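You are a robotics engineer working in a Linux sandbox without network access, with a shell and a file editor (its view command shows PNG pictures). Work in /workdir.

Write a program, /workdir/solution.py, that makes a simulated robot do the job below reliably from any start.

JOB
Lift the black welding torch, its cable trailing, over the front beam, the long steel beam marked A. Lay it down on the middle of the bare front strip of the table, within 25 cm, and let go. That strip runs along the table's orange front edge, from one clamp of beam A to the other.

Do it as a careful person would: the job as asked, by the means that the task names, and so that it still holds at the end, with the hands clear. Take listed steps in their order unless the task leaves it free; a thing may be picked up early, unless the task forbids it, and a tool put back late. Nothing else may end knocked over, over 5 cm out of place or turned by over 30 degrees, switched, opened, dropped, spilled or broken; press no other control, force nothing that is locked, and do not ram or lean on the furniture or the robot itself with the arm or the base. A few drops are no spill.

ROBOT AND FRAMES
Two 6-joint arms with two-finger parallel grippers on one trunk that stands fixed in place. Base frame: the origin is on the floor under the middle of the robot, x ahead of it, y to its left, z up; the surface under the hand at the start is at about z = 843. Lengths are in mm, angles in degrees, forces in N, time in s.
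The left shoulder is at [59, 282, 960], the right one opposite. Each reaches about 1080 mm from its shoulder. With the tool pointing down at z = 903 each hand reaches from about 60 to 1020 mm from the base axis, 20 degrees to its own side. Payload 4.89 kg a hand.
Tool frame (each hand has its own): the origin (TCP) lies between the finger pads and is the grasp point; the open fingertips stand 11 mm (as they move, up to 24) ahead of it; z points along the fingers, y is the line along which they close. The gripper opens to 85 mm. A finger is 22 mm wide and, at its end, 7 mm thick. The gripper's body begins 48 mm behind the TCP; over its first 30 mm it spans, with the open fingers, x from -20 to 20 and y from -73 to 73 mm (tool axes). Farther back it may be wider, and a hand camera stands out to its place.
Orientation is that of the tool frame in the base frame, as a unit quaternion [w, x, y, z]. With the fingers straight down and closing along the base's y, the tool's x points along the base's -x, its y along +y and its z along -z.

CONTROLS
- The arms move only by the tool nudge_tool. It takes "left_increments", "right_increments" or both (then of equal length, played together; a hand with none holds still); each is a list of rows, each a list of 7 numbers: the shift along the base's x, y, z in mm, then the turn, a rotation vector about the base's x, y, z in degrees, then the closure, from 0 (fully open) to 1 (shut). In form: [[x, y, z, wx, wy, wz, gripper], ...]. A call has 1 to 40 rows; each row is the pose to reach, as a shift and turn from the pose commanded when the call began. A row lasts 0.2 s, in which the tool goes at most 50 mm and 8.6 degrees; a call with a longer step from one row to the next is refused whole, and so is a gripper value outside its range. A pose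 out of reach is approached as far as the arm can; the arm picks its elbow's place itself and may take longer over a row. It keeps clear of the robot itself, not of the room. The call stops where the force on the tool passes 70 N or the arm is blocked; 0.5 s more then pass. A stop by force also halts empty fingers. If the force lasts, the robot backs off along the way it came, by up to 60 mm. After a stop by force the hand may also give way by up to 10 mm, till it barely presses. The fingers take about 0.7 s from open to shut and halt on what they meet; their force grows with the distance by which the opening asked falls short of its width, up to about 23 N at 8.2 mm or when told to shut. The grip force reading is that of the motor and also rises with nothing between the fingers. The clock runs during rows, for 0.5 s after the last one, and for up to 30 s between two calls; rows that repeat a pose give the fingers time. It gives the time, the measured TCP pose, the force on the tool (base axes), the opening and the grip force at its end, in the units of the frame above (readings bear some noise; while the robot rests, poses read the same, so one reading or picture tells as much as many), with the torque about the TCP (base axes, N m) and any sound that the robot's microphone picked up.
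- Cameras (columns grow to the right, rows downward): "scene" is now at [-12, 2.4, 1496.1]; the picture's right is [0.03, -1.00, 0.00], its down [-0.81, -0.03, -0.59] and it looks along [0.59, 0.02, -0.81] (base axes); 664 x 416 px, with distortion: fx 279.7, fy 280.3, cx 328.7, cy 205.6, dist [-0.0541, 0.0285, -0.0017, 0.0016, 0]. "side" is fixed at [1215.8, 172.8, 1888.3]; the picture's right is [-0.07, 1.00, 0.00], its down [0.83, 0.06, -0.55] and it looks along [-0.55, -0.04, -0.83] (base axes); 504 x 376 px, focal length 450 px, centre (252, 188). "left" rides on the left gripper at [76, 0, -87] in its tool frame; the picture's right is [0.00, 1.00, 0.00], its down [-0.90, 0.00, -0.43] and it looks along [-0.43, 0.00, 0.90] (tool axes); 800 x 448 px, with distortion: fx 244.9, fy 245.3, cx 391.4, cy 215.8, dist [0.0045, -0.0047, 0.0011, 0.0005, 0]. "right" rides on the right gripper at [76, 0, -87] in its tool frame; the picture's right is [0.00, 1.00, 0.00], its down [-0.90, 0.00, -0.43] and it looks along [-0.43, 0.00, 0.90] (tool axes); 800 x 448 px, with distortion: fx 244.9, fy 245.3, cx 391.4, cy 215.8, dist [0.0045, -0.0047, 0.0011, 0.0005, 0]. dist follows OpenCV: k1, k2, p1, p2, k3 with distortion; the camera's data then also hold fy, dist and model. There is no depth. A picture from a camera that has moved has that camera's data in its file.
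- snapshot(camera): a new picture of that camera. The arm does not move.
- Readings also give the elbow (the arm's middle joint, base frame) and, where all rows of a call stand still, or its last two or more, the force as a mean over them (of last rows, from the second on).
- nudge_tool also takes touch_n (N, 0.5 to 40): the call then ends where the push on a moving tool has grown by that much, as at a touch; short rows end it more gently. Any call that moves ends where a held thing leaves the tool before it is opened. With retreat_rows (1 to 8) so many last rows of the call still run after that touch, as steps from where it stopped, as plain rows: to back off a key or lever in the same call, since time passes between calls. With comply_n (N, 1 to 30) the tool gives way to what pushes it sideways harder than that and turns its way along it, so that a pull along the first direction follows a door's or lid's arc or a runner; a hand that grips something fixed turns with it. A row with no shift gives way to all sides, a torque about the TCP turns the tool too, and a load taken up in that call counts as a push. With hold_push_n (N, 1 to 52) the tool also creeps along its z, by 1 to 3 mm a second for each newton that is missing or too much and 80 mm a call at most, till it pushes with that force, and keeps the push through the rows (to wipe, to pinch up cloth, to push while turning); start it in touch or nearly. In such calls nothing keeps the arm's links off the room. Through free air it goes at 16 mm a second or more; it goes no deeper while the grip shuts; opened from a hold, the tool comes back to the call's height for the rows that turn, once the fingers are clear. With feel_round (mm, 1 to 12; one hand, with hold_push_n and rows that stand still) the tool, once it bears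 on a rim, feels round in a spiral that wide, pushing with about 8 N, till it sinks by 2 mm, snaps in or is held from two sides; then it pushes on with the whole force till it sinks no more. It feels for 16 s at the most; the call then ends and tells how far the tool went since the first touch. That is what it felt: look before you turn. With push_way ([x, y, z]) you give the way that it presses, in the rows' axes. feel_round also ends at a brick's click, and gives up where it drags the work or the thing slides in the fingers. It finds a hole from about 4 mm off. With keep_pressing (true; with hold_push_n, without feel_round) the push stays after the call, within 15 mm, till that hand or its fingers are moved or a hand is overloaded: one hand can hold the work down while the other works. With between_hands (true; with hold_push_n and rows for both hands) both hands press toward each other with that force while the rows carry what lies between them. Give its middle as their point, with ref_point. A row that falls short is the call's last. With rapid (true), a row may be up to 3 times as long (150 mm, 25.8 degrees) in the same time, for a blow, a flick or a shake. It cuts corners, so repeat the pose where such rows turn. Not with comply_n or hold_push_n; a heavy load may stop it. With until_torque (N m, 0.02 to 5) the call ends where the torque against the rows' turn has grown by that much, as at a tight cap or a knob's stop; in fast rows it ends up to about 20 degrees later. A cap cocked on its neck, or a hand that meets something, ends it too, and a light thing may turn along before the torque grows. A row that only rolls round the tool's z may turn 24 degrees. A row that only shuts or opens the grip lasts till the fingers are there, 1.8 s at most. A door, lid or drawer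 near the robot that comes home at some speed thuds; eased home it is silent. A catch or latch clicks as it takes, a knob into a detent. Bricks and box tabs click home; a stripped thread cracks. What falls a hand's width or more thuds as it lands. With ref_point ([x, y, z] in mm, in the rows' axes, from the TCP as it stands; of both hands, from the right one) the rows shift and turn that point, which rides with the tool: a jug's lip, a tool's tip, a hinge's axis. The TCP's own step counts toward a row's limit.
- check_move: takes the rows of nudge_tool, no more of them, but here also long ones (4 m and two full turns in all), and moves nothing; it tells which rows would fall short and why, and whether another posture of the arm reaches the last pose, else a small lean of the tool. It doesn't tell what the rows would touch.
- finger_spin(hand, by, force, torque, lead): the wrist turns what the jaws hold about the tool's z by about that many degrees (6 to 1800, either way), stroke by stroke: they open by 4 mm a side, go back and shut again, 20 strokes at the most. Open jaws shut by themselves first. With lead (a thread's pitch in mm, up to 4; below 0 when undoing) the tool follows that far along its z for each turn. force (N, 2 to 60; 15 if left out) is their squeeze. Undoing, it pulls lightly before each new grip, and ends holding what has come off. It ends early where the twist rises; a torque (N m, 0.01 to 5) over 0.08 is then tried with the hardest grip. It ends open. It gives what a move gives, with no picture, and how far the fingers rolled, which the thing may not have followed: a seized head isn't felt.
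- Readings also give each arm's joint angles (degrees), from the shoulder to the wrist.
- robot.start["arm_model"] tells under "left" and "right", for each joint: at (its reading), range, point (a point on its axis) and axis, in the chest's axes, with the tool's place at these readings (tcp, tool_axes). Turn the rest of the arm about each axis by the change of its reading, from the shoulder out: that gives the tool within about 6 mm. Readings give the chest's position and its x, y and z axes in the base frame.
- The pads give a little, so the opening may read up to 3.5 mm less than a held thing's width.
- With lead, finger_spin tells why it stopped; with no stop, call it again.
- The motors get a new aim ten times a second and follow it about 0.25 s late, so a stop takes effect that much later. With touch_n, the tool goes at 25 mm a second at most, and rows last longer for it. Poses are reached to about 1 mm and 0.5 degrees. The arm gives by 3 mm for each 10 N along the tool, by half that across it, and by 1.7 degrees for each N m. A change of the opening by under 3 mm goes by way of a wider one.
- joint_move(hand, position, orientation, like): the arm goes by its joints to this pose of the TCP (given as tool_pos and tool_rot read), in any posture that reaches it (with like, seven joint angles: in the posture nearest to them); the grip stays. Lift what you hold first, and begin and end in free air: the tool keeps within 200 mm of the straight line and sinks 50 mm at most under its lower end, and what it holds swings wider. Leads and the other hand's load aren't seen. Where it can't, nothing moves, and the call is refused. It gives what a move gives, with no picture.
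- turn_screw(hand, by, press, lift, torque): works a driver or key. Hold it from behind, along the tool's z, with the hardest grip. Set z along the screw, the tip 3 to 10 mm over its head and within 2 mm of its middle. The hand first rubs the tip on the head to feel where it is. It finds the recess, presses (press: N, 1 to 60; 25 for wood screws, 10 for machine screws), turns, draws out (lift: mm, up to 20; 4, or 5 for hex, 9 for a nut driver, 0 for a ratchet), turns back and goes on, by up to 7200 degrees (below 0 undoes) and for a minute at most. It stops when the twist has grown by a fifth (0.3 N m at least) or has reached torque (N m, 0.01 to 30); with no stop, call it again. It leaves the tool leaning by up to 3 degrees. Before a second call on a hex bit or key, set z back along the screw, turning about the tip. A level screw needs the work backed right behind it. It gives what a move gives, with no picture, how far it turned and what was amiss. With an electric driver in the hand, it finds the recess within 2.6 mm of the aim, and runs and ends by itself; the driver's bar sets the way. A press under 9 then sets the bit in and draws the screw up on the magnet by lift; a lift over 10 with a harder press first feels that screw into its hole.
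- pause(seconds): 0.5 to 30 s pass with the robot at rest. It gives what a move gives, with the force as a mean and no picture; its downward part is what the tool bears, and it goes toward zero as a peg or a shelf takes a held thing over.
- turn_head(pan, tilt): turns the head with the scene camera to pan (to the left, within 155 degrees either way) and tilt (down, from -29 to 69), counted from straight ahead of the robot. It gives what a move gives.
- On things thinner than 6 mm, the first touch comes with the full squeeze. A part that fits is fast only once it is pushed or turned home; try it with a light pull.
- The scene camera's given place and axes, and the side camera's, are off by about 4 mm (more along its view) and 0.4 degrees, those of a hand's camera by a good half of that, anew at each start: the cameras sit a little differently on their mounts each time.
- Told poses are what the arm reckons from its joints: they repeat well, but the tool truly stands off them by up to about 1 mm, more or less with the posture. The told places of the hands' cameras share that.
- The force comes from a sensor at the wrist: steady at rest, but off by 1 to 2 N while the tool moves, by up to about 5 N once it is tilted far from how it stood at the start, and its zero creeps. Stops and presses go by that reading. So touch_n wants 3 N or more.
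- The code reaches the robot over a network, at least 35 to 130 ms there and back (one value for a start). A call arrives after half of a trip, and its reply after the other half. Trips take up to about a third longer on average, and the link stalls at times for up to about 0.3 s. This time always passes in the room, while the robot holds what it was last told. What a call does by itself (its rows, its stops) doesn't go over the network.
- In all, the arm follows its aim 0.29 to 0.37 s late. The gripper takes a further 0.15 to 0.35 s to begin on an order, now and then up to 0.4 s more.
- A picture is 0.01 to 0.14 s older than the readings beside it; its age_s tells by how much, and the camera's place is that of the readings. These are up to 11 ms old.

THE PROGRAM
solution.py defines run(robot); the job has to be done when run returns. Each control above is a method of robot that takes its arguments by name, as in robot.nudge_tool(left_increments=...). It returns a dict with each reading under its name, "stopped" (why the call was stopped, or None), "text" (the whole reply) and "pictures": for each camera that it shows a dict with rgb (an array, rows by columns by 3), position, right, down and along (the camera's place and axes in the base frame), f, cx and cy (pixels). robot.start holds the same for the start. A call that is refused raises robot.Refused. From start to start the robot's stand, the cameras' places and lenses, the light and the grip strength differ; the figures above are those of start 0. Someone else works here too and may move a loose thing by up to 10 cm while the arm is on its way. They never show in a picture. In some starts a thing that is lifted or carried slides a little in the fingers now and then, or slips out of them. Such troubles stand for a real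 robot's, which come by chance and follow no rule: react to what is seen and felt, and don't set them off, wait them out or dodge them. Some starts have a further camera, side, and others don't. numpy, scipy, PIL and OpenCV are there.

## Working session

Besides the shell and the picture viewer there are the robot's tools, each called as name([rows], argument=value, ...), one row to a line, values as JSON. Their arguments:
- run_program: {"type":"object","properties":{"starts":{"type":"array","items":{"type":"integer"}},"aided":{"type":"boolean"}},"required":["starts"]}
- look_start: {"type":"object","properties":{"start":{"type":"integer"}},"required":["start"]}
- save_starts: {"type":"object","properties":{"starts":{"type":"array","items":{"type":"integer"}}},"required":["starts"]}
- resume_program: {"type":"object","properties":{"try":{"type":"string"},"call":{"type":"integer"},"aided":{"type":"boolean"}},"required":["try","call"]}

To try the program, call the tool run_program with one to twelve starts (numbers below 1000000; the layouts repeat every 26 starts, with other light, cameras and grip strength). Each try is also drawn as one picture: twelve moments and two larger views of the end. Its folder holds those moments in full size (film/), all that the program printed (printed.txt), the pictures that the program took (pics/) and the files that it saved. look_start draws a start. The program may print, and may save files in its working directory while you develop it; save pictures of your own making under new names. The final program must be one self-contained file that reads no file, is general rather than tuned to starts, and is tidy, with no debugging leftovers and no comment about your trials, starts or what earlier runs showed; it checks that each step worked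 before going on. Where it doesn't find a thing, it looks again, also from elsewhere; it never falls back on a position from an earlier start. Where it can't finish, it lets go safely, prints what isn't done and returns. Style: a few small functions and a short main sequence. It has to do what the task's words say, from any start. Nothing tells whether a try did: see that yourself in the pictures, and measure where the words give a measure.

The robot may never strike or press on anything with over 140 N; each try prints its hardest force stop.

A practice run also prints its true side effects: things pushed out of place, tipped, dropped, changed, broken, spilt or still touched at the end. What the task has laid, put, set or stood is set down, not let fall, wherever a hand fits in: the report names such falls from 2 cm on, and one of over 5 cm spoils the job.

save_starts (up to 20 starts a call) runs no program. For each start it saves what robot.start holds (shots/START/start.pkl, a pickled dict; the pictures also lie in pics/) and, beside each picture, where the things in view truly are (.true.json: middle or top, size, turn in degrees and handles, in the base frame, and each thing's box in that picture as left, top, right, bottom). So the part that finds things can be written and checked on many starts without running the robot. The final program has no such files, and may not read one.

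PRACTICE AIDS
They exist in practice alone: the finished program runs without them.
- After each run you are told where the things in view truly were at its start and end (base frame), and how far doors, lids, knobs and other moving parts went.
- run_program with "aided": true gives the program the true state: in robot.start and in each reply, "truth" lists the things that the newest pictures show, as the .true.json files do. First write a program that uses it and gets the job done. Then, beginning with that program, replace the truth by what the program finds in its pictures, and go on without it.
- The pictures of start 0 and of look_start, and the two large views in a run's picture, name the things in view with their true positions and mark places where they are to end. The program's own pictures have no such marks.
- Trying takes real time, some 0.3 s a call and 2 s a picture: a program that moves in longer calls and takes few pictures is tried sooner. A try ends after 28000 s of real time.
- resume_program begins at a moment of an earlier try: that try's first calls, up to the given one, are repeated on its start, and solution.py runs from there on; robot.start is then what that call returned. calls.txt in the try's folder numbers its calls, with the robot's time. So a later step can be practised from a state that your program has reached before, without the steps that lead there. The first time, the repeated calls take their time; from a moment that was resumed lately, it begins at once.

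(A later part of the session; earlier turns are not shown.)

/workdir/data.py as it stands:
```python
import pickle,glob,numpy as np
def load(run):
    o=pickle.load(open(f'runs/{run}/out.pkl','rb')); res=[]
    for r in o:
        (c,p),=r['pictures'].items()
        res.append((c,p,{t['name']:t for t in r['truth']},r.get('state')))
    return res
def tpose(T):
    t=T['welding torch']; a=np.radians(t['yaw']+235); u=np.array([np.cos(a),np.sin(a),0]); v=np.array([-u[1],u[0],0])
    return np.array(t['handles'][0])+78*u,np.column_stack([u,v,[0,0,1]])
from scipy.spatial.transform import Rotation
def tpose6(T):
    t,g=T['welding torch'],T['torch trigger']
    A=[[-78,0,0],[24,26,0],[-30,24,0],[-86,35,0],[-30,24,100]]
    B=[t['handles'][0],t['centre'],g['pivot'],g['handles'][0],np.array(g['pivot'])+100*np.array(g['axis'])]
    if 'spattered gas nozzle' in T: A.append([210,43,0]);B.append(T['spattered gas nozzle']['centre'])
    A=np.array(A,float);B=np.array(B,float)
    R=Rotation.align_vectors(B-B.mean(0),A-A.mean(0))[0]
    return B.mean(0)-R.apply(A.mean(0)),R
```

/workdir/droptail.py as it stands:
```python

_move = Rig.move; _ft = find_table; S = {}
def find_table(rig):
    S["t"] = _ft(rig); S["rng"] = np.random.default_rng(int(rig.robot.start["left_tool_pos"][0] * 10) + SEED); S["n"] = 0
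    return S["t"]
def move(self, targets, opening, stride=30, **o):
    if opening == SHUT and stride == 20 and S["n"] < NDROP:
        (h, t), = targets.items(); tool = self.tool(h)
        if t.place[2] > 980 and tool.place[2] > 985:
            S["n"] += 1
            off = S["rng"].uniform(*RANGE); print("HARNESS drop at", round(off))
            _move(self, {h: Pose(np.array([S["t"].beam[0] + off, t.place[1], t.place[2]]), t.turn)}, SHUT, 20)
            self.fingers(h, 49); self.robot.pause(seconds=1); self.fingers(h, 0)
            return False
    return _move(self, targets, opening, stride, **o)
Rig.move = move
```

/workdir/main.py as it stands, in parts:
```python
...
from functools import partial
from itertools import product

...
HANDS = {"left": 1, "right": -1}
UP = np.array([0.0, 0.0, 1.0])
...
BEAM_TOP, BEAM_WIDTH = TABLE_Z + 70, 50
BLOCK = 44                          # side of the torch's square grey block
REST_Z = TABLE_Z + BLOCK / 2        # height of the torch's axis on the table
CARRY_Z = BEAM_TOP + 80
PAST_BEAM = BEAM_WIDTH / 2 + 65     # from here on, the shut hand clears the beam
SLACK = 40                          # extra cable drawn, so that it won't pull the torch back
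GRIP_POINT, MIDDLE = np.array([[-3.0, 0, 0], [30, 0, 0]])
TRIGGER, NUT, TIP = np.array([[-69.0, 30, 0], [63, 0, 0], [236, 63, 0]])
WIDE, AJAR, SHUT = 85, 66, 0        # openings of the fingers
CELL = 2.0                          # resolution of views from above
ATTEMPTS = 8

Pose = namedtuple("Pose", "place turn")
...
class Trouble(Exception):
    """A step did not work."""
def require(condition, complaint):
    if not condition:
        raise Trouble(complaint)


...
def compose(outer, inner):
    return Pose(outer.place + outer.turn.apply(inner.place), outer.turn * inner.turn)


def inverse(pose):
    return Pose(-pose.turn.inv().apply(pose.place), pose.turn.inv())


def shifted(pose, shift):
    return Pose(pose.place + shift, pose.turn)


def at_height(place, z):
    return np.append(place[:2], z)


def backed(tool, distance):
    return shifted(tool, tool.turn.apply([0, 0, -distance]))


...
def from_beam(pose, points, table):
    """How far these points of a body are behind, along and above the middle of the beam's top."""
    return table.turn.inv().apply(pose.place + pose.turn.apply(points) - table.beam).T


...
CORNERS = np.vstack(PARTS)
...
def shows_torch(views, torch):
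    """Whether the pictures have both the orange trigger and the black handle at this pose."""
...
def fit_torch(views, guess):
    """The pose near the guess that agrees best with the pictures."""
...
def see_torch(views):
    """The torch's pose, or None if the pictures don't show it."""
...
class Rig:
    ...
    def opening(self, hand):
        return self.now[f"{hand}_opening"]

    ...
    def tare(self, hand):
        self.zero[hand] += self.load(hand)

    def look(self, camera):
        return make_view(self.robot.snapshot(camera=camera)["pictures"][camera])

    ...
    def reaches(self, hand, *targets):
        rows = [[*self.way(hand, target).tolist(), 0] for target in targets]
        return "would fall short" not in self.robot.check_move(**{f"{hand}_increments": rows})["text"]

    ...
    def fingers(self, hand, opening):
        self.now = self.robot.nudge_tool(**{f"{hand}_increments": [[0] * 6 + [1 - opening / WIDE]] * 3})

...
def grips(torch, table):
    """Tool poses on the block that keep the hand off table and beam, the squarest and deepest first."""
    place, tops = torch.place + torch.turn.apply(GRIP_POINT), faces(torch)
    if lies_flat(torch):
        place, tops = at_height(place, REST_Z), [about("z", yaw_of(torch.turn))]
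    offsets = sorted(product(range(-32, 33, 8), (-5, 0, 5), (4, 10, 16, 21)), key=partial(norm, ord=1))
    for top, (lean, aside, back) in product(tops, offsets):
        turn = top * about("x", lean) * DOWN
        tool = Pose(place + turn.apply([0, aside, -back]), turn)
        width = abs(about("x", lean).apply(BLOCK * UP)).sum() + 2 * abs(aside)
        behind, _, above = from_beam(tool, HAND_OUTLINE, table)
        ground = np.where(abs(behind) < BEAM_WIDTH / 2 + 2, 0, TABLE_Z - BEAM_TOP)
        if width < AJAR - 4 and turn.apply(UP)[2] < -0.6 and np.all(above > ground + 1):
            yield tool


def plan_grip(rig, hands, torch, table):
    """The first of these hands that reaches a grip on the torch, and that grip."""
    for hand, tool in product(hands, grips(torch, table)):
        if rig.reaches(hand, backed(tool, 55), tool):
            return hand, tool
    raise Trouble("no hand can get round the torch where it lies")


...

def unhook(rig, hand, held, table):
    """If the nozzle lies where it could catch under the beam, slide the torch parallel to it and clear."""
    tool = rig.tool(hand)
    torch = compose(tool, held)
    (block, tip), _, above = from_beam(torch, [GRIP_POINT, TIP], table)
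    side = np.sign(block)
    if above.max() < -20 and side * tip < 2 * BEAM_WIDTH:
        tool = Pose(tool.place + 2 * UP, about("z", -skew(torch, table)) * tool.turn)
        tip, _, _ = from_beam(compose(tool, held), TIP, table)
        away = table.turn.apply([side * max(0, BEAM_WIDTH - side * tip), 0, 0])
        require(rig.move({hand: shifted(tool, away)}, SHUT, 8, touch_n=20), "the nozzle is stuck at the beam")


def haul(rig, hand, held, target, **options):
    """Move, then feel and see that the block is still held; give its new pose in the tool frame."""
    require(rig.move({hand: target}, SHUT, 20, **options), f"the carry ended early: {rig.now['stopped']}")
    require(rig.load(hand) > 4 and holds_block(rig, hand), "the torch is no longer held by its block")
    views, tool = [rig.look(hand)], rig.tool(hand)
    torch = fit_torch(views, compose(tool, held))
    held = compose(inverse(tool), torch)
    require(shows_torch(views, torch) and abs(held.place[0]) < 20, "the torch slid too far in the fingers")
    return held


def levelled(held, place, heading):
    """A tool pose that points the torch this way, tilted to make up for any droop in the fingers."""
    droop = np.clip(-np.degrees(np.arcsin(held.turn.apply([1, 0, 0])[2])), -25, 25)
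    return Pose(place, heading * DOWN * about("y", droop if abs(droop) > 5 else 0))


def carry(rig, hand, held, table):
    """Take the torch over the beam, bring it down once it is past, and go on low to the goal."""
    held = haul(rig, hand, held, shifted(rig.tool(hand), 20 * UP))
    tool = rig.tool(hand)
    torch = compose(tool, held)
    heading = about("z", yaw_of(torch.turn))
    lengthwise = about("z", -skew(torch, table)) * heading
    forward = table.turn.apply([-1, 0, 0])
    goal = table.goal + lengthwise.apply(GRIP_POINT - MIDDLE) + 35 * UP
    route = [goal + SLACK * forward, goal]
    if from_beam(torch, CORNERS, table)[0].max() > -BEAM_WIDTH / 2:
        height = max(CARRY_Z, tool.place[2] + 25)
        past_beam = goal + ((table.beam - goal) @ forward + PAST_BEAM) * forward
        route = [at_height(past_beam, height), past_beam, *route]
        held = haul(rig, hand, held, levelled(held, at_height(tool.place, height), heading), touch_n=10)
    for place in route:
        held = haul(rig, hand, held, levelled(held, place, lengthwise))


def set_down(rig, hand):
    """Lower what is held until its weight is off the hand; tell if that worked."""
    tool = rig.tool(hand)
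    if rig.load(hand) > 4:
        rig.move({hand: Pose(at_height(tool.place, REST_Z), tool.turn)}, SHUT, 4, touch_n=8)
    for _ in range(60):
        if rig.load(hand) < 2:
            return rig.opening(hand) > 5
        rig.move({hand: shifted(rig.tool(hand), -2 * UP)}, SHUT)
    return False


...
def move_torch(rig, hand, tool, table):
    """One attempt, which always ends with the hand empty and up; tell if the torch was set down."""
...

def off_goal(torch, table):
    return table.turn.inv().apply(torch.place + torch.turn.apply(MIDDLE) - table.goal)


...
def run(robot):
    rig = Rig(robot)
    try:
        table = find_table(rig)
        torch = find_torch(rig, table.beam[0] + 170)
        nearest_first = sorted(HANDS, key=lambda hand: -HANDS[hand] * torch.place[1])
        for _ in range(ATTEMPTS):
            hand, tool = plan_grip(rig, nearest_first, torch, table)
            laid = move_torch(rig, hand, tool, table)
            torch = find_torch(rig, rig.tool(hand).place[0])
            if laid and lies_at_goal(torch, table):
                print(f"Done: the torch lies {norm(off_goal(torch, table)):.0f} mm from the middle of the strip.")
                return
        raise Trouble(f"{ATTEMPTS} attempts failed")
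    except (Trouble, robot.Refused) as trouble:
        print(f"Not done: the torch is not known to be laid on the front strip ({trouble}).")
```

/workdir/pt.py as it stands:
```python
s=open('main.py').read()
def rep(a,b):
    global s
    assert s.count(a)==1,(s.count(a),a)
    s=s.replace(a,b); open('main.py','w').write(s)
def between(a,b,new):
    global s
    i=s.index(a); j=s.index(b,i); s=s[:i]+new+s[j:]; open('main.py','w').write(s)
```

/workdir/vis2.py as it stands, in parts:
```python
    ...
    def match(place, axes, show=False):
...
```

```bash
cd /workdir; sed -n '15,42p' runs/012_start5/log.txt | cut -c1-170
```

```text
16 146.6 nudge l [738.0, 32.6, 923.7] [-0.5, 0.3, 0.3] 66.3 0.0   
17 149.7 nudge l [737.7, 32.3, 869.2] [-0.2, 0.3, 0.5] 66.3 0.0   
18    snap 9 left ([[767.0, -38.0, 870.0]], -122.0, [-0.02, 0.05, 1.0])
19 151.1 nudge l [737.8, 32.3, 869.2] [-0.2, 0.2, 0.4] 66.3 0.1   
20 153.1 nudge l [737.2, 32.8, 869.4] [-0.85, -0.07, 0.54] 44.1 26.3   
21 155.9 nudge l [738.0, 33.1, 869.7] [1.7, 0.1, -4.5] 44.1 25.3   
22 158.1 nudge l [737.4, 32.1, 891.4] [1.2, 0.6, -9.4] 44.1 26.0   
23    snap 10 left ([[738.0, -45.0, 891.0]], -145.0, [-0.01, 0.04, 1.0])
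24 163.2 nudge l [737.3, 32.5, 992.6] [1.6, 0.9, -10.9] 44.1 25.5   
25    snap 11 left ([[738.0, -44.0, 993.0]], -144.0, [-0.01, 0.04, 1.0])
26 167.0 nudge l [486.8, 35.5, 993.3] [2.2, -0.1, -10.3] 44.1 26.0   
27    snap 12 left ([[487.0, -41.0, 993.0]], -144.0, [-0.01, 0.04, 1.0])
28 169.2 nudge l [485.8, 34.7, 900.3] [1.3, -0.2, -8.7] 44.1 26.1   
29    snap 13 left ([[486.0, -42.0, 901.0]], -145.0, [-0.01, 0.04, 1.0])
30 171.7 nudge l [383.0, 34.6, 899.8] [2.1, -0.3, -9.8] 44.1 26.1   
31    snap 14 left ([[384.0, -42.0, 899.0]], -144.0, [-0.02, 0.03, 1.0])
32 173.7 nudge l [423.4, 35.2, 900.3] [-0.2, -0.1, -10.1] 44.1 25.8   
33    snap 15 left ([[423.0, -42.0, 899.0]], -145.0, [-0.01, 0.03, 1.0])
34 176.7 nudge l [423.5, 35.3, 869.2] [0.1, -0.2, -7.5] 44.1 25.8 stopped in row 10 (left hand): the force on the tool changed by as muc  
35 177.8 nudge l [423.7, 35.2, 869.1] [0.8, -0.1, -3.8] 44.1 25.4   
36 179.0 nudge l [423.7, 35.1, 869.0] [0.3, -0.5, 2.5] 44.1 25.7   
37 181.7 nudge l [423.7, 35.4, 869.2] [-0.33, 0.1, -1.2] 65.5 0.1   
38 183.8 nudge l [423.5, 35.4, 925.0] [-0.4, 0.1, 0.2] 65.5 0.0   
39 186.7 nudge l [424.5, 35.4, 1062.3] [-0.4, -0.1, 0.1] 65.5 0.1   
40 191.2 nudge lr [460.0, 380.7, 1198.0] [-0.5, -0.4, 0.0] 85.0 0.1   
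41    snap 16 left ([[428.0, -42.0, 865.0]], -142.0, None)
42    snap 17 right ([[428.0, -42.0, 865.0]], -142.0, None)
43    snap 18 scene ([[428.0, -42.0, 865.0]], -142.0, None)
```

```bash
cd /workdir; python - <<'E'
import data
for c,p,T,_ in data.load('009_start5')[:9]:
    for k in T:
        if 'brush' in k: print(c,T[k])
E
grep -h "changed by" runs/009*/log.txt runs/011*/log.txt | awk '$(11)>60' | cut -c1-120
```

```text
left {'name': 'wire brush', 'centre': [865.0, 80.0, 863.0], 'size': [266.0, 30.0, 40.0], 'yaw': -88.0, 'tilt': 0, 'foot_top_z': [843.0, 883.0], 'handles': [[862.0, 156.0, 876.0]]}
right {'name': 'wire brush', 'centre': [865.0, 80.0, 863.0], 'size': [266.0, 30.0, 40.0], 'yaw': -88.0, 'tilt': 0, 'foot_top_z': [843.0, 883.0], 'handles': [[862.0, 156.0, 876.0]]}
scene {'name': 'wire brush', 'centre': [865.0, 80.0, 863.0], 'size': [266.0, 30.0, 40.0], 'yaw': -88.0, 'tilt': 0, 'foot_top_z': [843.0, 883.0], 'handles': [[862.0, 156.0, 876.0]]}
```

```bash
cd /workdir; cat > patch4.py <<'E'
from pt import *
rep('from itertools import product','from itertools import islice, product')
rep('(-5, 0, 5)','(-6, 0, 6)')
between('def plan_grip','def unhook','''def reachable_grips(rig, hand, torch, table):
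    return (tool for tool in grips(torch, table) if rig.reaches(hand, backed(tool, 55), tool))


def plan_grip(rig, torch, table):
    """The nearest hand that reaches a grip on the torch, and that grip."""
    for hand in sorted(HANDS, key=lambda hand: -HANDS[hand] * torch.place[1]):
        for tool in reachable_grips(rig, hand, torch, table):
            return hand, tool
    raise Trouble("no hand can get round the torch where it lies")


def descend(rig, hand, tool):
    """Lower the open fingers to this grip by feel; tell if they got there untouched."""
    if rig.move({hand: backed(tool, 55)}, AJAR) and rig.move({hand: tool}, AJAR, 8, touch_n=8):
        return True
    rig.move({hand: backed(tool, 55)}, AJAR)
    return False


def holds_block(rig, hand):
    return BLOCK - 5 < rig.opening(hand) < BLOCK + 14


def grasp(rig, hand, tool, table):
    """Look again from above and from close by, then shut on the block; give its pose in the tool frame."""
    require(rig.move({hand: backed(tool, 120)}, AJAR), "the hand was stopped on its way to the torch")
    torch = see_torch([rig.look(camera) for camera in (*HANDS, "scene")])
    require(torch and norm(torch.place - tool.place) < 40, "the torch is not where it was seen")
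    require(any(descend(rig, hand, tool) for tool in islice(reachable_grips(rig, hand, torch, table), 8)),
            "the fingers found no way down beside the block")
    views, tool = [rig.look(hand)], rig.tool(hand)
    torch = fit_torch(views, torch)
    miss = tool.turn.inv().apply(torch.place + torch.turn.apply(GRIP_POINT) - tool.place)
    require(shows_torch(views, torch) and norm(miss[:2]) < 15 and miss[2] < 30,
            "the block is not between the fingers")
    require(rig.move({hand: shifted(tool, tool.turn.apply([miss[0], 0, 0]))}, AJAR, touch_n=8),
            "the fingers met something beside the block")
    rig.fingers(hand, SHUT)
    require(holds_block(rig, hand), "the fingers did not shut on the block")
    return compose(inverse(rig.tool(hand)), torch)


''')
rep('''        nearest_first = sorted(HANDS, key=lambda hand: -HANDS[hand] * torch.place[1])
''','')
rep('plan_grip(rig, nearest_first, torch, table)','plan_grip(rig, torch, table)')
rep('require(rig.load(hand) > 4 and','require(rig.load(hand) > 3 and')
between('    if from_beam(torch, CORNERS','    for place in route','''    behind, _, _ = from_beam(torch, [*CORNERS, TIP], table)
    if behind.max() > -BEAM_WIDTH / 2:
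        height = max(CARRY_Z, tool.place[2] + 25)
        before = tool.place + max(0, behind.min() - BEAM_CLEARANCE) * forward
        past = goal + ((table.beam - goal) @ forward + BEAM_CLEARANCE) * forward
        held = haul(rig, hand, held, levelled(held, at_height(before, height), heading), touch_n=10)
        route = [at_height(past, height), past, *route]
''')
rep('''PAST_BEAM = BEAM_WIDTH / 2 + 65     # from here on, the shut hand clears the beam
''','''BEAM_CLEARANCE = 90                 # kept from the beam's middle while rising and sinking
''')
rep('side * tip < 2 * BEAM_WIDTH','side * tip < BEAM_CLEARANCE')
E
python patch4.py; (cat main.py logtail.py droptail.py; echo "SEED=1; NDROP=3; RANGE=(-90,175)") > solution.py
```

```text
(no output)
```

run_program(starts=[3,6,7,9,10,11,12,13], aided=true)

```text
start 3: the program ran to its end; ended at 183 s after 121 calls; force stops 0; side effects: none; picture: runs/013_start3/film.png
truly, at the start (base frame, mm): welding torch middle [774.0, 64.0, 865.0], turned -145.0 degrees; fixture table front strip top [468.0, 80.0, 843.0], turned -90.0 degrees; steel beam middle [625.0, 135.0, 888.0], turned -90.0 degrees; spattered gas nozzle middle [757.0, 250.0, 865.0], turned -145.0 degrees; torch trigger middle [771.0, -27.0, 865.0], turned to -0.0 degrees (shut 0.0, open 9.0)
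truly, at the end (base frame, mm): welding torch middle [447.0, 56.0, 865.0], turned -144.0 degrees; fixture table front strip top [468.0, 80.0, 843.0], turned -90.0 degrees; spattered gas nozzle middle [427.0, 241.0, 864.0], turned -144.0 degrees; front right clamp arm middle [580.0, -630.0, 951.0], turned to -0.4 degrees (shut -6.0, open 95.0); steel beam middle [625.0, 135.0, 888.0], turned -90.0 degrees; front clamp lever middle [266.0, -484.0, 810.0], turned to 40.0 degrees (shut -40.0, open 40.0)
truly, parts that move: torch trigger turns from 0 (shut) to 9 (open) degrees: -0 at the start, -0 to -0 on the way, -0 at the end; front right clamp arm turns from -6 (shut) to 95 (open) degrees: -0.4 at the start, -0.4 to -0.4 on the way, -0.4 at the end; middle right clamp arm turns from -6 (shut) to 95 (open) degrees: -0.7 at the start, -0.7 to -0.7 on the way, -0.7 at the end; front left clamp arm turns from -6 (shut) to 95 (open) degrees: -0.4 at the start, -0.4 to -0.4 on the way, -0.4 at the end; back centre clamp arm turns from -6 (shut) to 95 (open) degrees: -0.4 at the start, -0.4 to -0.4 on the way, -0.4 at the end; front clamp lever turns from -40 (shut) to 40 (open) degrees: 40 at the start, 40 to 40 on the way, 40 at the end
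HARNESS drop at 27
Setback: the carry ended early: None
HARNESS drop at -2
Setback: the carry ended early: None
HARNESS drop at 75
Setback: the carry ended early: None
Done: the torch lies 6 mm from the middle of the strip.

start 6: the program ran to its end; ended at 178 s after 130 calls; force stops 0; side effects: none; picture: runs/013_start6/film.png
truly, at the start (base frame, mm): welding torch middle [774.0, 64.0, 865.0], turned -145.0 degrees; fixture table front strip top [468.0, 80.0, 843.0], turned -90.0 degrees; steel beam middle [625.0, 135.0, 888.0], turned -90.0 degrees; short square tube middle [830.0, -460.0, 878.0], turned -90.0 degrees; front right clamp arm middle [580.0, -630.0, 951.0], turned to -0.4 degrees (shut -6.0, open 95.0); torch trigger middle [771.0, -27.0, 865.0], turned to -0.0 degrees (shut 0.0, open 9.0); spattered gas nozzle middle [757.0, 250.0, 865.0], turned -145.0 degrees; middle right clamp arm middle [830.0, -674.0, 949.0], turned to -0.7 degrees (shut -6.0, open 95.0)
truly, at the end (base frame, mm): welding torch middle [446.0, 65.0, 865.0], turned -146.0 degrees; fixture table front strip top [468.0, 80.0, 843.0], turned -90.0 degrees; spattered gas nozzle middle [432.0, 252.0, 866.0], turned -149.0 degrees; front right clamp arm middle [580.0, -630.0, 951.0], turned to -0.4 degrees (shut -6.0, open 95.0); steel beam middle [625.0, 135.0, 888.0], turned -90.0 degrees; front clamp lever middle [266.0, -484.0, 810.0], turned to 40.0 degrees (shut -40.0, open 40.0)
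truly, parts that move: front right clamp arm turns from -6 (shut) to 95 (open) degrees: -0.4 at the start, -0.4 to -0.4 on the way, -0.4 at the end; torch trigger turns from 0 (shut) to 9 (open) degrees: -0 at the start, -0 to -0 on the way, -0 at the end; middle right clamp arm turns from -6 (shut) to 95 (open) degrees: -0.7 at the start, -0.7 to -0.7 on the way, -0.7 at the end; front left clamp arm turns from -6 (shut) to 95 (open) degrees: -0.4 at the start, -0.4 to -0.4 on the way, -0.4 at the end; back centre clamp arm turns from -6 (shut) to 95 (open) degrees: -0.4 at the start, -0.4 to -0.4 on the way, -0.4 at the end; front clamp lever turns from -40 (shut) to 40 (open) degrees: 40 at the start, 40 to 40 on the way, 40 at the end
HARNESS drop at 30
Setback: the carry ended early: None
HARNESS drop at 136
Setback: the carry ended early: None
HARNESS drop at 94
Setback: the carry ended early: None
Done: the torch lies 5 mm from the middle of the strip.

start 7: the program ran to its end; ended at 175 s after 122 calls; force stops 0; side effects: none; picture: runs/013_start7/film.png
truly, at the start (base frame, mm): welding torch middle [724.0, 14.0, 865.0], turned -145.0 degrees; fixture table front strip top [418.0, 30.0, 843.0], turned -90.0 degrees; steel beam middle [575.0, 85.0, 888.0], turned -90.0 degrees; torch trigger middle [721.0, -77.0, 865.0], turned to -0.0 degrees (shut 0.0, open 9.0); spattered gas nozzle middle [707.0, 200.0, 865.0], turned -145.0 degrees
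truly, at the end (base frame, mm): welding torch middle [399.0, 11.0, 865.0], turned -143.0 degrees; fixture table front strip top [418.0, 30.0, 843.0], turned -90.0 degrees; spattered gas nozzle middle [376.0, 197.0, 866.0], turned -145.0 degrees; front right clamp arm middle [530.0, -680.0, 951.0], turned to -0.4 degrees (shut -6.0, open 95.0); front left clamp arm middle [530.0, 700.0, 951.0], turned to -0.4 degrees (shut -6.0, open 95.0); steel beam middle [575.0, 85.0, 888.0], turned -90.0 degrees
truly, parts that move: torch trigger turns from 0 (shut) to 9 (open) degrees: -0 at the start, -0 to -0 on the way, -0 at the end; front right clamp arm turns from -6 (shut) to 95 (open) degrees: -0.4 at the start, -0.4 to -0.4 on the way, -0.4 at the end; front left clamp arm turns from -6 (shut) to 95 (open) degrees: -0.4 at the start, -0.4 to -0.4 on the way, -0.4 at the end; back centre clamp arm turns from -6 (shut) to 95 (open) degrees: -0.4 at the start, -0.4 to -0.4 on the way, -0.4 at the end
HARNESS drop at 86
Setback: the carry ended early: None
HARNESS drop at 157
Setback: the carry ended early: None
HARNESS drop at -37
Setback: the carry ended early: None
Done: the torch lies 5 mm from the middle of the strip.

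start 9: the program ran to its end; ended at 193 s after 137 calls; force stops 0; side effects: none; picture: runs/013_start9/film.png
truly, at the start (base frame, mm): welding torch middle [774.0, 64.0, 865.0], turned -145.0 degrees; fixture table front strip top [468.0, 80.0, 843.0], turned -90.0 degrees; steel beam middle [625.0, 135.0, 888.0], turned -90.0 degrees; spattered gas nozzle middle [757.0, 250.0, 865.0], turned -145.0 degrees; torch trigger middle [771.0, -27.0, 865.0], turned to -0.0 degrees (shut 0.0, open 9.0)
truly, at the end (base frame, mm): welding torch middle [446.0, 64.0, 865.0], turned -144.0 degrees; fixture table front strip top [468.0, 80.0, 843.0], turned -90.0 degrees; spattered gas nozzle middle [425.0, 249.0, 866.0], turned -143.0 degrees; front right clamp arm middle [580.0, -630.0, 951.0], turned to -0.4 degrees (shut -6.0, open 95.0); steel beam middle [625.0, 135.0, 888.0], turned -90.0 degrees; front clamp lever middle [266.0, -484.0, 810.0], turned to 40.0 degrees (shut -40.0, open 40.0)
truly, parts that move: torch trigger turns from 0 (shut) to 9 (open) degrees: -0 at the start, -0 to -0 on the way, -0 at the end; front right clamp arm turns from -6 (shut) to 95 (open) degrees: -0.4 at the start, -0.4 to -0.4 on the way, -0.4 at the end; middle right clamp arm turns from -6 (shut) to 95 (open) degrees: -0.7 at the start, -0.7 to -0.7 on the way, -0.7 at the end; front left clamp arm turns from -6 (shut) to 95 (open) degrees: -0.4 at the start, -0.4 to -0.4 on the way, -0.4 at the end; back centre clamp arm turns from -6 (shut) to 95 (open) degrees: -0.4 at the start, -0.4 to -0.4 on the way, -0.4 at the end; front clamp lever turns from -40 (shut) to 40 (open) degrees: 40 at the start, 40 to 40 on the way, 40 at the end
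Setback: the carry ended early: stopped in row 5 (left hand): the force on the tool changed by as much as was asked; the commanded pose now lies on the row's line, as far along as the tool got
HARNESS drop at 82
Setback: the carry ended early: None
HARNESS drop at -7
Setback: the carry ended early: None
HARNESS drop at -87
Setback: the carry ended early: None
Done: the torch lies 8 mm from the middle of the strip.

start 10: the program ran to its end; ended at 277 s after 186 calls; force stops 0; side effects: none; picture: runs/013_start10/film.png
truly, at the start (base frame, mm): welding torch middle [724.0, 14.0, 865.0], turned -145.0 degrees; fixture table front strip top [418.0, 30.0, 843.0], turned -90.0 degrees; torch trigger middle [721.0, -77.0, 865.0], turned to -0.0 degrees (shut 0.0, open 9.0); steel beam middle [575.0, 85.0, 888.0], turned -90.0 degrees; spattered gas nozzle middle [707.0, 200.0, 865.0], turned -145.0 degrees; wire brush middle [865.0, 30.0, 863.0], turned -88.0 degrees; short square tube middle [780.0, -510.0, 878.0], turned -90.0 degrees; steel beam middle [950.0, 30.0, 888.0], turned -90.0 degrees
truly, at the end (base frame, mm): welding torch middle [398.0, 1.0, 865.0], turned -144.0 degrees; fixture table front strip top [418.0, 30.0, 843.0], turned -90.0 degrees; front right clamp arm middle [530.0, -680.0, 951.0], turned to -0.4 degrees (shut -6.0, open 95.0); spattered gas nozzle middle [379.0, 187.0, 863.0], turned -144.0 degrees; front left clamp arm middle [530.0, 700.0, 951.0], turned to -0.4 degrees (shut -6.0, open 95.0); steel beam middle [575.0, 85.0, 888.0], turned -90.0 degrees; torch trigger middle [397.0, -90.0, 865.0], turned to -0.0 degrees (shut 0.0, open 9.0)
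truly, parts that move: torch trigger turns from 0 (shut) to 9 (open) degrees: -0 at the start, -0 to -0 on the way, -0 at the end; front left clamp arm turns from -6 (shut) to 95 (open) degrees: -0.4 at the start, -0.4 to -0.4 on the way, -0.4 at the end; front right clamp arm turns from -6 (shut) to 95 (open) degrees: -0.4 at the start, -0.4 to -0.4 on the way, -0.4 at the end; back centre clamp arm turns from -6 (shut) to 95 (open) degrees: -0.4 at the start, -0.4 to -0.4 on the way, -0.4 at the end
Setback: the carry ended early: stopped in row 4 (right hand): the held thing left the tool; the commanded pose is now the measured one
HARNESS drop at -45
Setback: the carry ended early: None
HARNESS drop at 39
Setback: the carry ended early: None
Setback: the carry ended early: stopped in row 3 (right hand): the force on the tool changed by as much as was asked; the commanded pose now lies on the row's line, as far along as the tool got
HARNESS drop at 62
Setback: the carry ended early: None
Setback: the carry ended early: stopped in row 7 (right hand): the held thing left the tool; the commanded pose is now the measured one
Done: the torch lies 9 mm from the middle of the strip.

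start 11: the program ran to its end; ended at 207 s after 141 calls; force stops 0; side effects: none; picture: runs/013_start11/film.png
truly, at the start (base frame, mm): welding torch middle [724.0, 64.0, 865.0], turned -145.0 degrees; fixture table front strip top [418.0, 80.0, 843.0], turned -90.0 degrees; steel beam middle [575.0, 135.0, 888.0], turned -90.0 degrees; spattered gas nozzle middle [707.0, 250.0, 865.0], turned -145.0 degrees; torch trigger middle [721.0, -27.0, 865.0], turned to -0.0 degrees (shut 0.0, open 9.0); wire brush middle [865.0, 80.0, 863.0], turned -88.0 degrees; short square tube middle [780.0, -460.0, 878.0], turned -90.0 degrees; back centre clamp arm middle [995.0, 170.0, 951.0], turned to -0.4 degrees (shut -6.0, open 95.0); front right clamp arm middle [530.0, -630.0, 951.0], turned to -0.4 degrees (shut -6.0, open 95.0)
truly, at the end (base frame, mm): welding torch middle [398.0, 60.0, 865.0], turned -145.0 degrees; fixture table front strip top [418.0, 80.0, 843.0], turned -90.0 degrees; front right clamp arm middle [530.0, -630.0, 951.0], turned to -0.4 degrees (shut -6.0, open 95.0); spattered gas nozzle middle [383.0, 246.0, 865.0], turned -146.0 degrees; steel beam middle [575.0, 135.0, 888.0], turned -90.0 degrees
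truly, parts that move: torch trigger turns from 0 (shut) to 9 (open) degrees: -0 at the start, -0 to -0 on the way, -0 at the end; back centre clamp arm turns from -6 (shut) to 95 (open) degrees: -0.4 at the start, -0.4 to -0.4 on the way, -0.4 at the end; front right clamp arm turns from -6 (shut) to 95 (open) degrees: -0.4 at the start, -0.4 to -0.4 on the way, -0.4 at the end; middle right clamp arm turns from -6 (shut) to 95 (open) degrees: -0.7 at the start, -0.7 to -0.7 on the way, -0.7 at the end; front left clamp arm turns from -6 (shut) to 95 (open) degrees: -0.4 at the start, -0.4 to -0.4 on the way, -0.4 at the end
Setback: the torch is no longer held by its block
HARNESS drop at 132
Setback: the carry ended early: None
HARNESS drop at -18
Setback: the carry ended early: None
HARNESS drop at 132
Setback: the carry ended early: None
Done: the torch lies 5 mm from the middle of the strip.

start 12: the program ran to its end; ended at 184 s after 122 calls; force stops 0; side effects: none; picture: runs/013_start12/film.png
truly, at the start (base frame, mm): welding torch middle [774.0, 64.0, 865.0], turned -145.0 degrees; fixture table front strip top [468.0, 80.0, 843.0], turned -90.0 degrees; spattered gas nozzle middle [757.0, 250.0, 865.0], turned -145.0 degrees; steel beam middle [625.0, 135.0, 888.0], turned -90.0 degrees; tee joint test piece middle [900.0, 550.0, 865.0], turned -87.0 degrees; torch trigger middle [771.0, -27.0, 865.0], turned to -0.0 degrees (shut 0.0, open 9.0); short square tube middle [790.0, 710.0, 879.0], turned -90.0 degrees; front left clamp arm middle [580.0, 750.0, 951.0], turned to -0.4 degrees (shut -6.0, open 95.0); back centre clamp arm middle [1045.0, 170.0, 951.0], turned to -0.4 degrees (shut -6.0, open 95.0); wire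 brush middle [915.0, 80.0, 863.0], turned -88.0 degrees
truly, at the end (base frame, mm): welding torch middle [445.0, 65.0, 865.0], turned -144.0 degrees; fixture table front strip top [468.0, 80.0, 843.0], turned -90.0 degrees; spattered gas nozzle middle [428.0, 252.0, 864.0], turned -147.0 degrees; front right clamp arm middle [580.0, -630.0, 951.0], turned to -0.4 degrees (shut -6.0, open 95.0); steel beam middle [625.0, 135.0, 888.0], turned -90.0 degrees; front clamp lever middle [266.0, -484.0, 810.0], turned to 40.0 degrees (shut -40.0, open 40.0)
truly, parts that move: torch trigger turns from 0 (shut) to 9 (open) degrees: -0 at the start, -0 to -0 on the way, -0 at the end; front left clamp arm turns from -6 (shut) to 95 (open) degrees: -0.4 at the start, -0.4 to -0.4 on the way, -0.4 at the end; back centre clamp arm turns from -6 (shut) to 95 (open) degrees: -0.4 at the start, -0.4 to -0.4 on the way, -0.4 at the end; front right clamp arm turns from -6 (shut) to 95 (open) degrees: -0.4 at the start, -0.4 to -0.4 on the way, -0.4 at the end; middle right clamp arm turns from -6 (shut) to 95 (open) degrees: -0.7 at the start, -0.7 to -0.7 on the way, -0.7 at the end; front clamp lever turns from -40 (shut) to 40 (open) degrees: 40 at the start, 40 to 40 on the way, 40 at the end
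HARNESS drop at 73
Setback: the carry ended early: None
HARNESS drop at 25
Setback: the carry ended early: None
HARNESS drop at 104
Setback: the carry ended early: None
Done: the torch lies 3 mm from the middle of the strip.

start 13: the program ran to its end; ended at 277 s after 185 calls; force stops 0; side effects: welding torch was let fall 5 cm into its place; picture: runs/013_start13/film.png
truly, at the start (base frame, mm): welding torch middle [724.0, 14.0, 865.0], turned -145.0 degrees; fixture table front strip top [418.0, 30.0, 843.0], turned -90.0 degrees; steel beam middle [575.0, 85.0, 888.0], turned -90.0 degrees; spattered gas nozzle middle [707.0, 200.0, 865.0], turned -145.0 degrees; torch trigger middle [721.0, -77.0, 865.0], turned to -0.0 degrees (shut 0.0, open 9.0); wire brush middle [865.0, 30.0, 863.0], turned -88.0 degrees; short square tube middle [780.0, -510.0, 878.0], turned -90.0 degrees
truly, at the end (base frame, mm): welding torch middle [664.0, 27.0, 865.0], turned -141.0 degrees; fixture table front strip top [418.0, 30.0, 843.0], turned -90.0 degrees; spattered gas nozzle middle [633.0, 211.0, 864.0], turned -140.0 degrees; front right clamp arm middle [530.0, -680.0, 951.0], turned to -0.4 degrees (shut -6.0, open 95.0); front left clamp arm middle [530.0, 700.0, 951.0], turned to -0.4 degrees (shut -6.0, open 95.0); short square tube middle [780.0, -510.0, 878.0], turned -90.0 degrees; steel beam middle [575.0, 85.0, 888.0], turned -90.0 degrees
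truly, parts that move: torch trigger turns from 0 (shut) to 9 (open) degrees: -0 at the start, -0 to -0 on the way, -0 at the end; front right clamp arm turns from -6 (shut) to 95 (open) degrees: -0.4 at the start, -0.4 to -0.4 on the way, -0.4 at the end; front left clamp arm turns from -6 (shut) to 95 (open) degrees: -0.4 at the start, -0.4 to -0.4 on the way, -0.4 at the end; back centre clamp arm turns from -6 (shut) to 95 (open) degrees: -0.4 at the start, -0.4 to -0.4 on the way, -0.4 at the end
HARNESS drop at -30
Setback: the carry ended early: None
Setback: the carry ended early: stopped in row 5 (right hand): the force on the tool changed by as much as was asked; the commanded pose now lies on the row's line, as far along as the tool got
Setback: the fingers met something beside the block
Setback: the carry ended early: stopped in row 3 (right hand): the force on the tool changed by as much as was asked; the commanded pose now lies on the row's line, as far along as the tool got
Setback: the torch is no longer held by its block
Setback: the carry ended early: stopped in row 4 (right hand): the force on the tool changed by as much as was asked; the commanded pose now lies on the row's line, as far along as the tool got
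HARNESS drop at 52
Setback: the carry ended early: None
Setback: the torch is no longer held by its block
Not done: the torch is not known to be laid on the front strip (8 attempts failed).
```

```bash
cd /workdir; cat > held.py <<'E'
import sys,re
for run in sys.argv[1:]:
    print('==',run); prev=None; want=False
    for l in open(f'runs/{run}/log.txt'):
        m=re.match(r'(\d+) ([\d.]+) nudge ([lr]) \[(.*?)\] \[(.*?)\] ([\d.]+) ([\d.]+)(.*)',l)
        if m:
            held=20<float(m[6])<60 and float(m[7])>10
            if held or prev or 'stopped' in l: print(re.sub(r'\((left|right) hand\): the|stopped in | force on the tool| by as m\w*|; the comm?a?n?','',l.strip()))
            if prev and not held: want=True
            prev=held
        elif want and 'scene' in l: print('      lies',l.split('scene')[1].strip()); want=False
E
python held.py 013_start13; python held.py 013_start9 | head -7;  python held.py 013_start11 | head -7; python held.py 013_start10 | grep -B1 -A2 row
```

```text
== 013_start13
20 20.5 nudge r [749.8, -11.0, 869.1] [0.17, -0.21, 0.26] 44.1 37.4
21 21.8 nudge r [749.7, -10.1, 888.5] [1.1, -0.2, -10.4] 44.1 38.0
23 27.0 nudge r [729.3, -9.9, 992.7] [2.1, 0.4, -11.0] 44.1 37.3
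25 30.1 nudge r [543.9, -19.2, 993.9] [2.8, -0.1, -10.8] 44.1 37.5
26 31.8 nudge r [542.9, -19.2, 993.9] [1.01, -0.01, -2.87] 49.6 0.1
      lies ([[537.0, -86.0, 927.0]], -124.0, [0.24, 0.43, 0.87])
46 61.8 nudge r [501.8, -13.5, 926.0] [1.06, -0.22, 0.13] 45.1 37.4
47 63.1 nudge r [502.5, -13.2, 945.9] [2.9, -0.7, -10.6] 45.1 36.7
49 65.5 nudge r [501.7, -13.3, 974.4] [0.1, 0.0, 0.2] 45.6 0.1 row 5  changed
      lies ([[535.0, -80.0, 925.0]], -119.0, [0.27, 0.48, 0.83])
66 91.2 nudge r [492.8, -18.1, 912.0] [-2.5, -1.2, 2.8] 65.9 0.0 row 2  changed
81 115.3 nudge r [494.0, -17.3, 912.8] [0.5, -1.1, 2.4] 66.4 0.0 row 8  changed
88 124.8 nudge r [495.2, -15.6, 907.2] [0.43, -0.46, 0.35] 51.7 35.3
89 126.9 nudge r [495.9, -15.4, 924.1] [2.2, 0.2, -10.3] 44.1 37.2
91 128.9 nudge r [495.7, -14.9, 940.6] [-0.3, 2.5, -5.8] 44.3 36.8 row 3  changed
92 130.7 nudge r [496.1, -14.5, 938.0] [0.9, 1.2, -0.5] 44.3 36.3 row 6  changed
93 132.5 nudge r [496.1, -14.6, 938.1] [0.86, 0.4, 0.04] 65.5 0.0
      lies ([[532.0, -83.0, 923.0]], -117.0, [0.13, 0.4, 0.91])
110 158.2 nudge r [492.5, -17.4, 909.9] [1.13, 0.03, 0.16] 44.3 37.6
111 160.2 nudge r [493.6, -16.8, 932.4] [2.6, 0.5, 5.0] 45.1 37.6
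112 162.3 nudge r [493.6, -16.7, 932.4] [1.32, -0.23, -0.38] 66.8 0.0
      lies ([[531.0, -87.0, 923.0]], -114.0, [0.14, 0.43, 0.89])
129 189.6 nudge r [487.7, -24.3, 907.6] [1.57, -0.31, 0.03] 44.1 37.4
130 190.9 nudge r [487.7, -24.3, 927.5] [2.3, -0.2, -10.4] 44.1 37.8
132 193.1 nudge r [487.5, -21.7, 955.7] [-2.0, 3.5, 10.8] 0.4 30.6 row 4  changed
      lies ([[531.0, -87.0, 924.0]], -106.0, [0.25, 0.59, 0.77])
150 223.8 nudge r [482.2, -30.0, 907.2] [4.0, -0.28, 0.15] 44.1 37.5
151 225.1 nudge r [482.0, -29.3, 926.9] [3.1, -1.1, -10.7] 44.1 37.3
153 229.0 nudge r [482.2, -30.0, 992.6] [1.0, -0.2, -10.4] 44.1 37.2
155 232.1 nudge r [626.5, -18.6, 992.6] [1.8, 0.4, -10.7] 44.1 37.2
156 233.5 nudge r [625.6, -18.7, 993.3] [0.28, 0.18, -2.34] 48.7 0.0  thud
      lies ([[702.0, -74.0, 865.0]], -139.0, None)
176 263.2 nudge l [693.1, 3.7, 869.9] [3.03, -0.47, -0.11] 44.1 37.8
177 264.5 nudge l [692.8, 3.4, 869.9] [2.1, -0.2, -4.7] 44.1 37.9
178 266.6 nudge l [692.2, 3.0, 894.5] [0.1, -1.8, 3.2] 45.6 37.3
179 268.7 nudge l [692.2, 2.9, 894.5] [1.12, 0.31, -0.21] 66.4 0.0
      lies ([[698.0, -74.0, 865.0]], -141.0, None)
== 013_start9
20 20.5 nudge l [800.4, 38.8, 869.4] [-2.6, 0.02, 0.69] 44.0 38.4
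21 21.8 nudge l [801.2, 38.2, 888.7] [0.7, 0.0, -10.0] 44.0 38.8
23 25.8 nudge l [786.4, 38.7, 958.9] [-0.1, 0.0, 0.3] 47.4 0.2 row 5  changed thud
      lies ([[786.0, -35.0, 869.0]], -130.0, None)
41 51.4 nudge l [765.5, 39.5, 868.4] [-0.54, -1.89, 0.41] 44.0 38.5
42 53.2 nudge l [766.4, 40.4, 868.3] [1.5, -0.7, 0.4] 44.0 38.4
== 013_start11
20 20.9 nudge l [750.3, 36.3, 869.2] [-2.78, 0.22, 1.76] 44.2 28.7
21 22.9 nudge l [752.4, 35.5, 893.3] [2.8, -2.7, 1.6] 44.5 28.2
22 25.4 nudge l [752.4, 35.4, 893.4] [0.1, -0.37, -1.77] 65.9 0.1
      lies ([[754.0, -39.0, 865.0]], -144.0, None)
39 49.5 nudge l [752.2, 36.5, 869.4] [-2.59, 0.25, 0.77] 44.2 28.8
40 51.1 nudge l [753.3, 36.8, 888.7] [0.6, -0.2, -9.8] 44.2 29.0
21 22.5 nudge r [752.5, -10.5, 887.8] [0.7, 0.0, -10.2] 44.0 25.5
23 25.7 nudge r [740.9, -10.6, 934.8] [0.4, -0.2, -0.4] 0.0 19.8 row 4  held thing left the tool
      lies ([[751.0, -87.0, 865.0]], -138.0, None)
41 52.0 nudge r [742.9, -8.2, 869.3] [-1.9, -0.53, 0.35] 44.0 25.9
--
96 138.9 nudge r [737.4, -21.4, 891.1] [1.4, 0.2, -9.9] 44.0 26.0
98 140.8 nudge r [735.7, -21.2, 904.1] [0.3, -0.7, -0.7] 50.0 0.1 row 3  changed
      lies ([[746.0, -97.0, 865.0]], -137.0, None)
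116 168.8 nudge r [735.9, -19.4, 869.4] [-3.06, -0.95, 1.73] 44.0 25.3
--
144 213.4 nudge r [655.4, -18.1, 914.3] [0.5, -0.4, -9.4] 44.8 25.2
146 217.5 nudge r [656.0, -18.0, 983.1] [0.3, 0.2, -0.1] 0.0 20.7 row 7  held thing left the tool
      lies ([[676.0, -91.0, 878.0]], -126.0, [0.19, -0.13, 0.97])
164 245.3 nudge r [654.8, -18.1, 897.6] [-0.16, -0.52, 0.42] 44.0 25.7
--
175 260.4 nudge r [424.6, -22.2, 899.6] [0.4, -0.2, -10.1] 44.0 25.6
177 263.0 nudge r [425.1, -22.3, 877.9] [1.6, 0.1, -8.2] 44.0 25.3 row 8  changed
178 264.1 nudge r [424.6, -21.8, 877.8] [2.2, 0.7, -4.7] 44.0 25.5
179 265.2 nudge r [424.8, -21.8, 877.6] [0.9, -1.2, 2.1] 44.0 25.3
```

```bash
cd /workdir; cat > patch5.py <<'E'
from pt import *
rep('ATTEMPTS = 8','ATTEMPTS = 12')
between('def set_down','def off_goal','''def bears_weight(rig, hand):
    return rig.load(hand) > 2 and 5 < rig.opening(hand) < AJAR - 4


def set_down(rig, hand):
    """Lower what is held, if anything, until it touches and then until its weight is off the hand."""
    tool = rig.tool(hand)
    if bears_weight(rig, hand):
        rig.move({hand: Pose(at_height(tool.place, REST_Z), tool.turn)}, SHUT, 4, touch_n=8)
    for _ in range(60):
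        if not bears_weight(rig, hand):
            break
        rig.move({hand: shifted(rig.tool(hand), -2 * UP)}, SHUT)


def let_go(rig, hand):
    """Open the fingers and take the hand up."""
    rig.fingers(hand, AJAR)
    rig.move({hand: backed(rig.tool(hand), 60)}, AJAR, 12)
    tool = rig.tool(hand)
    rig.move({hand: Pose(at_height(tool.place, CARRY_Z + 70), tool.turn)}, AJAR)


def lay_torch(rig, hand, tool, table):
    """One attempt, which always ends with the hand empty and up; tell if every step of it worked."""
    rig.tare(hand)
    try:
        held = grasp(rig, hand, tool, table)
        unhook(rig, hand, held, table)
        carry(rig, hand, held, table)
        set_down(rig, hand)
        require(holds_block(rig, hand) and not bears_weight(rig, hand), "the torch was not set down")
        return True
    except (Trouble, rig.robot.Refused) as trouble:
        print(f"Setback: {trouble}")
        set_down(rig, hand)
        return False
    finally:
        let_go(rig, hand)


''')
rep('laid = move_torch(','laid = lay_torch(')
E
python patch5.py; (cat main.py logtail.py; cat <<'E'
_st=see_torch; N=[0]
def see_torch(views):
    t=_st(views); N[0]+=1
    d={1:[-40,90,0],4:[14,0,0],6:[0,-35,0]}.get(N[0])
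    if N[0]==4: d=[0,-35,0]
    if N[0]==6: d=[14,0,0]
    if d: print("HARNESS stale pose",N[0],d); t=shifted(t,np.array(d))
    return t
E
) > solution.py
```

```text
(no output)
```

run_program(starts=[14], aided=true)

```text
start 14: the program ran to its end; ended at 99 s after 69 calls; force stops 0; side effects: none; picture: runs/014_start14/film.png
truly, at the start (base frame, mm): welding torch middle [724.0, 64.0, 865.0], turned -145.0 degrees; fixture table front strip top [418.0, 80.0, 843.0], turned -90.0 degrees; steel beam middle [575.0, 135.0, 888.0], turned -90.0 degrees; spattered gas nozzle middle [707.0, 250.0, 865.0], turned -145.0 degrees; short square tube middle [780.0, -460.0, 878.0], turned -90.0 degrees; torch trigger middle [721.0, -27.0, 865.0], turned to -0.0 degrees (shut 0.0, open 9.0); front right clamp arm middle [530.0, -630.0, 951.0], turned to -0.4 degrees (shut -6.0, open 95.0)
truly, at the end (base frame, mm): welding torch middle [395.0, 62.0, 865.0], turned -143.0 degrees; fixture table front strip top [418.0, 80.0, 843.0], turned -90.0 degrees; front right clamp arm middle [530.0, -630.0, 951.0], turned to -0.4 degrees (shut -6.0, open 95.0); spattered gas nozzle middle [370.0, 247.0, 866.0], turned -142.0 degrees; steel beam middle [575.0, 135.0, 888.0], turned -90.0 degrees
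truly, parts that move: torch trigger turns from 0 (shut) to 9 (open) degrees: -0 at the start, -0 to -0 on the way, -0 at the end; front right clamp arm turns from -6 (shut) to 95 (open) degrees: -0.4 at the start, -0.4 to -0.4 on the way, -0.4 at the end; middle right clamp arm turns from -6 (shut) to 95 (open) degrees: -0.7 at the start, -0.7 to -0.7 on the way, -0.7 at the end; back centre clamp arm turns from -6 (shut) to 95 (open) degrees: -0.4 at the start, -0.4 to -0.4 on the way, -0.4 at the end; front left clamp arm turns from -6 (shut) to 95 (open) degrees: -0.4 at the start, -0.4 to -0.4 on the way, -0.4 at the end
HARNESS stale pose 1 [-40, 90, 0]
Setback: the torch is not where it was seen
HARNESS stale pose 4 [0, -35, 0]
Setback: the block is not between the fingers
HARNESS stale pose 6 [14, 0, 0]
Done: the torch lies 5 mm from the middle of the strip.
```

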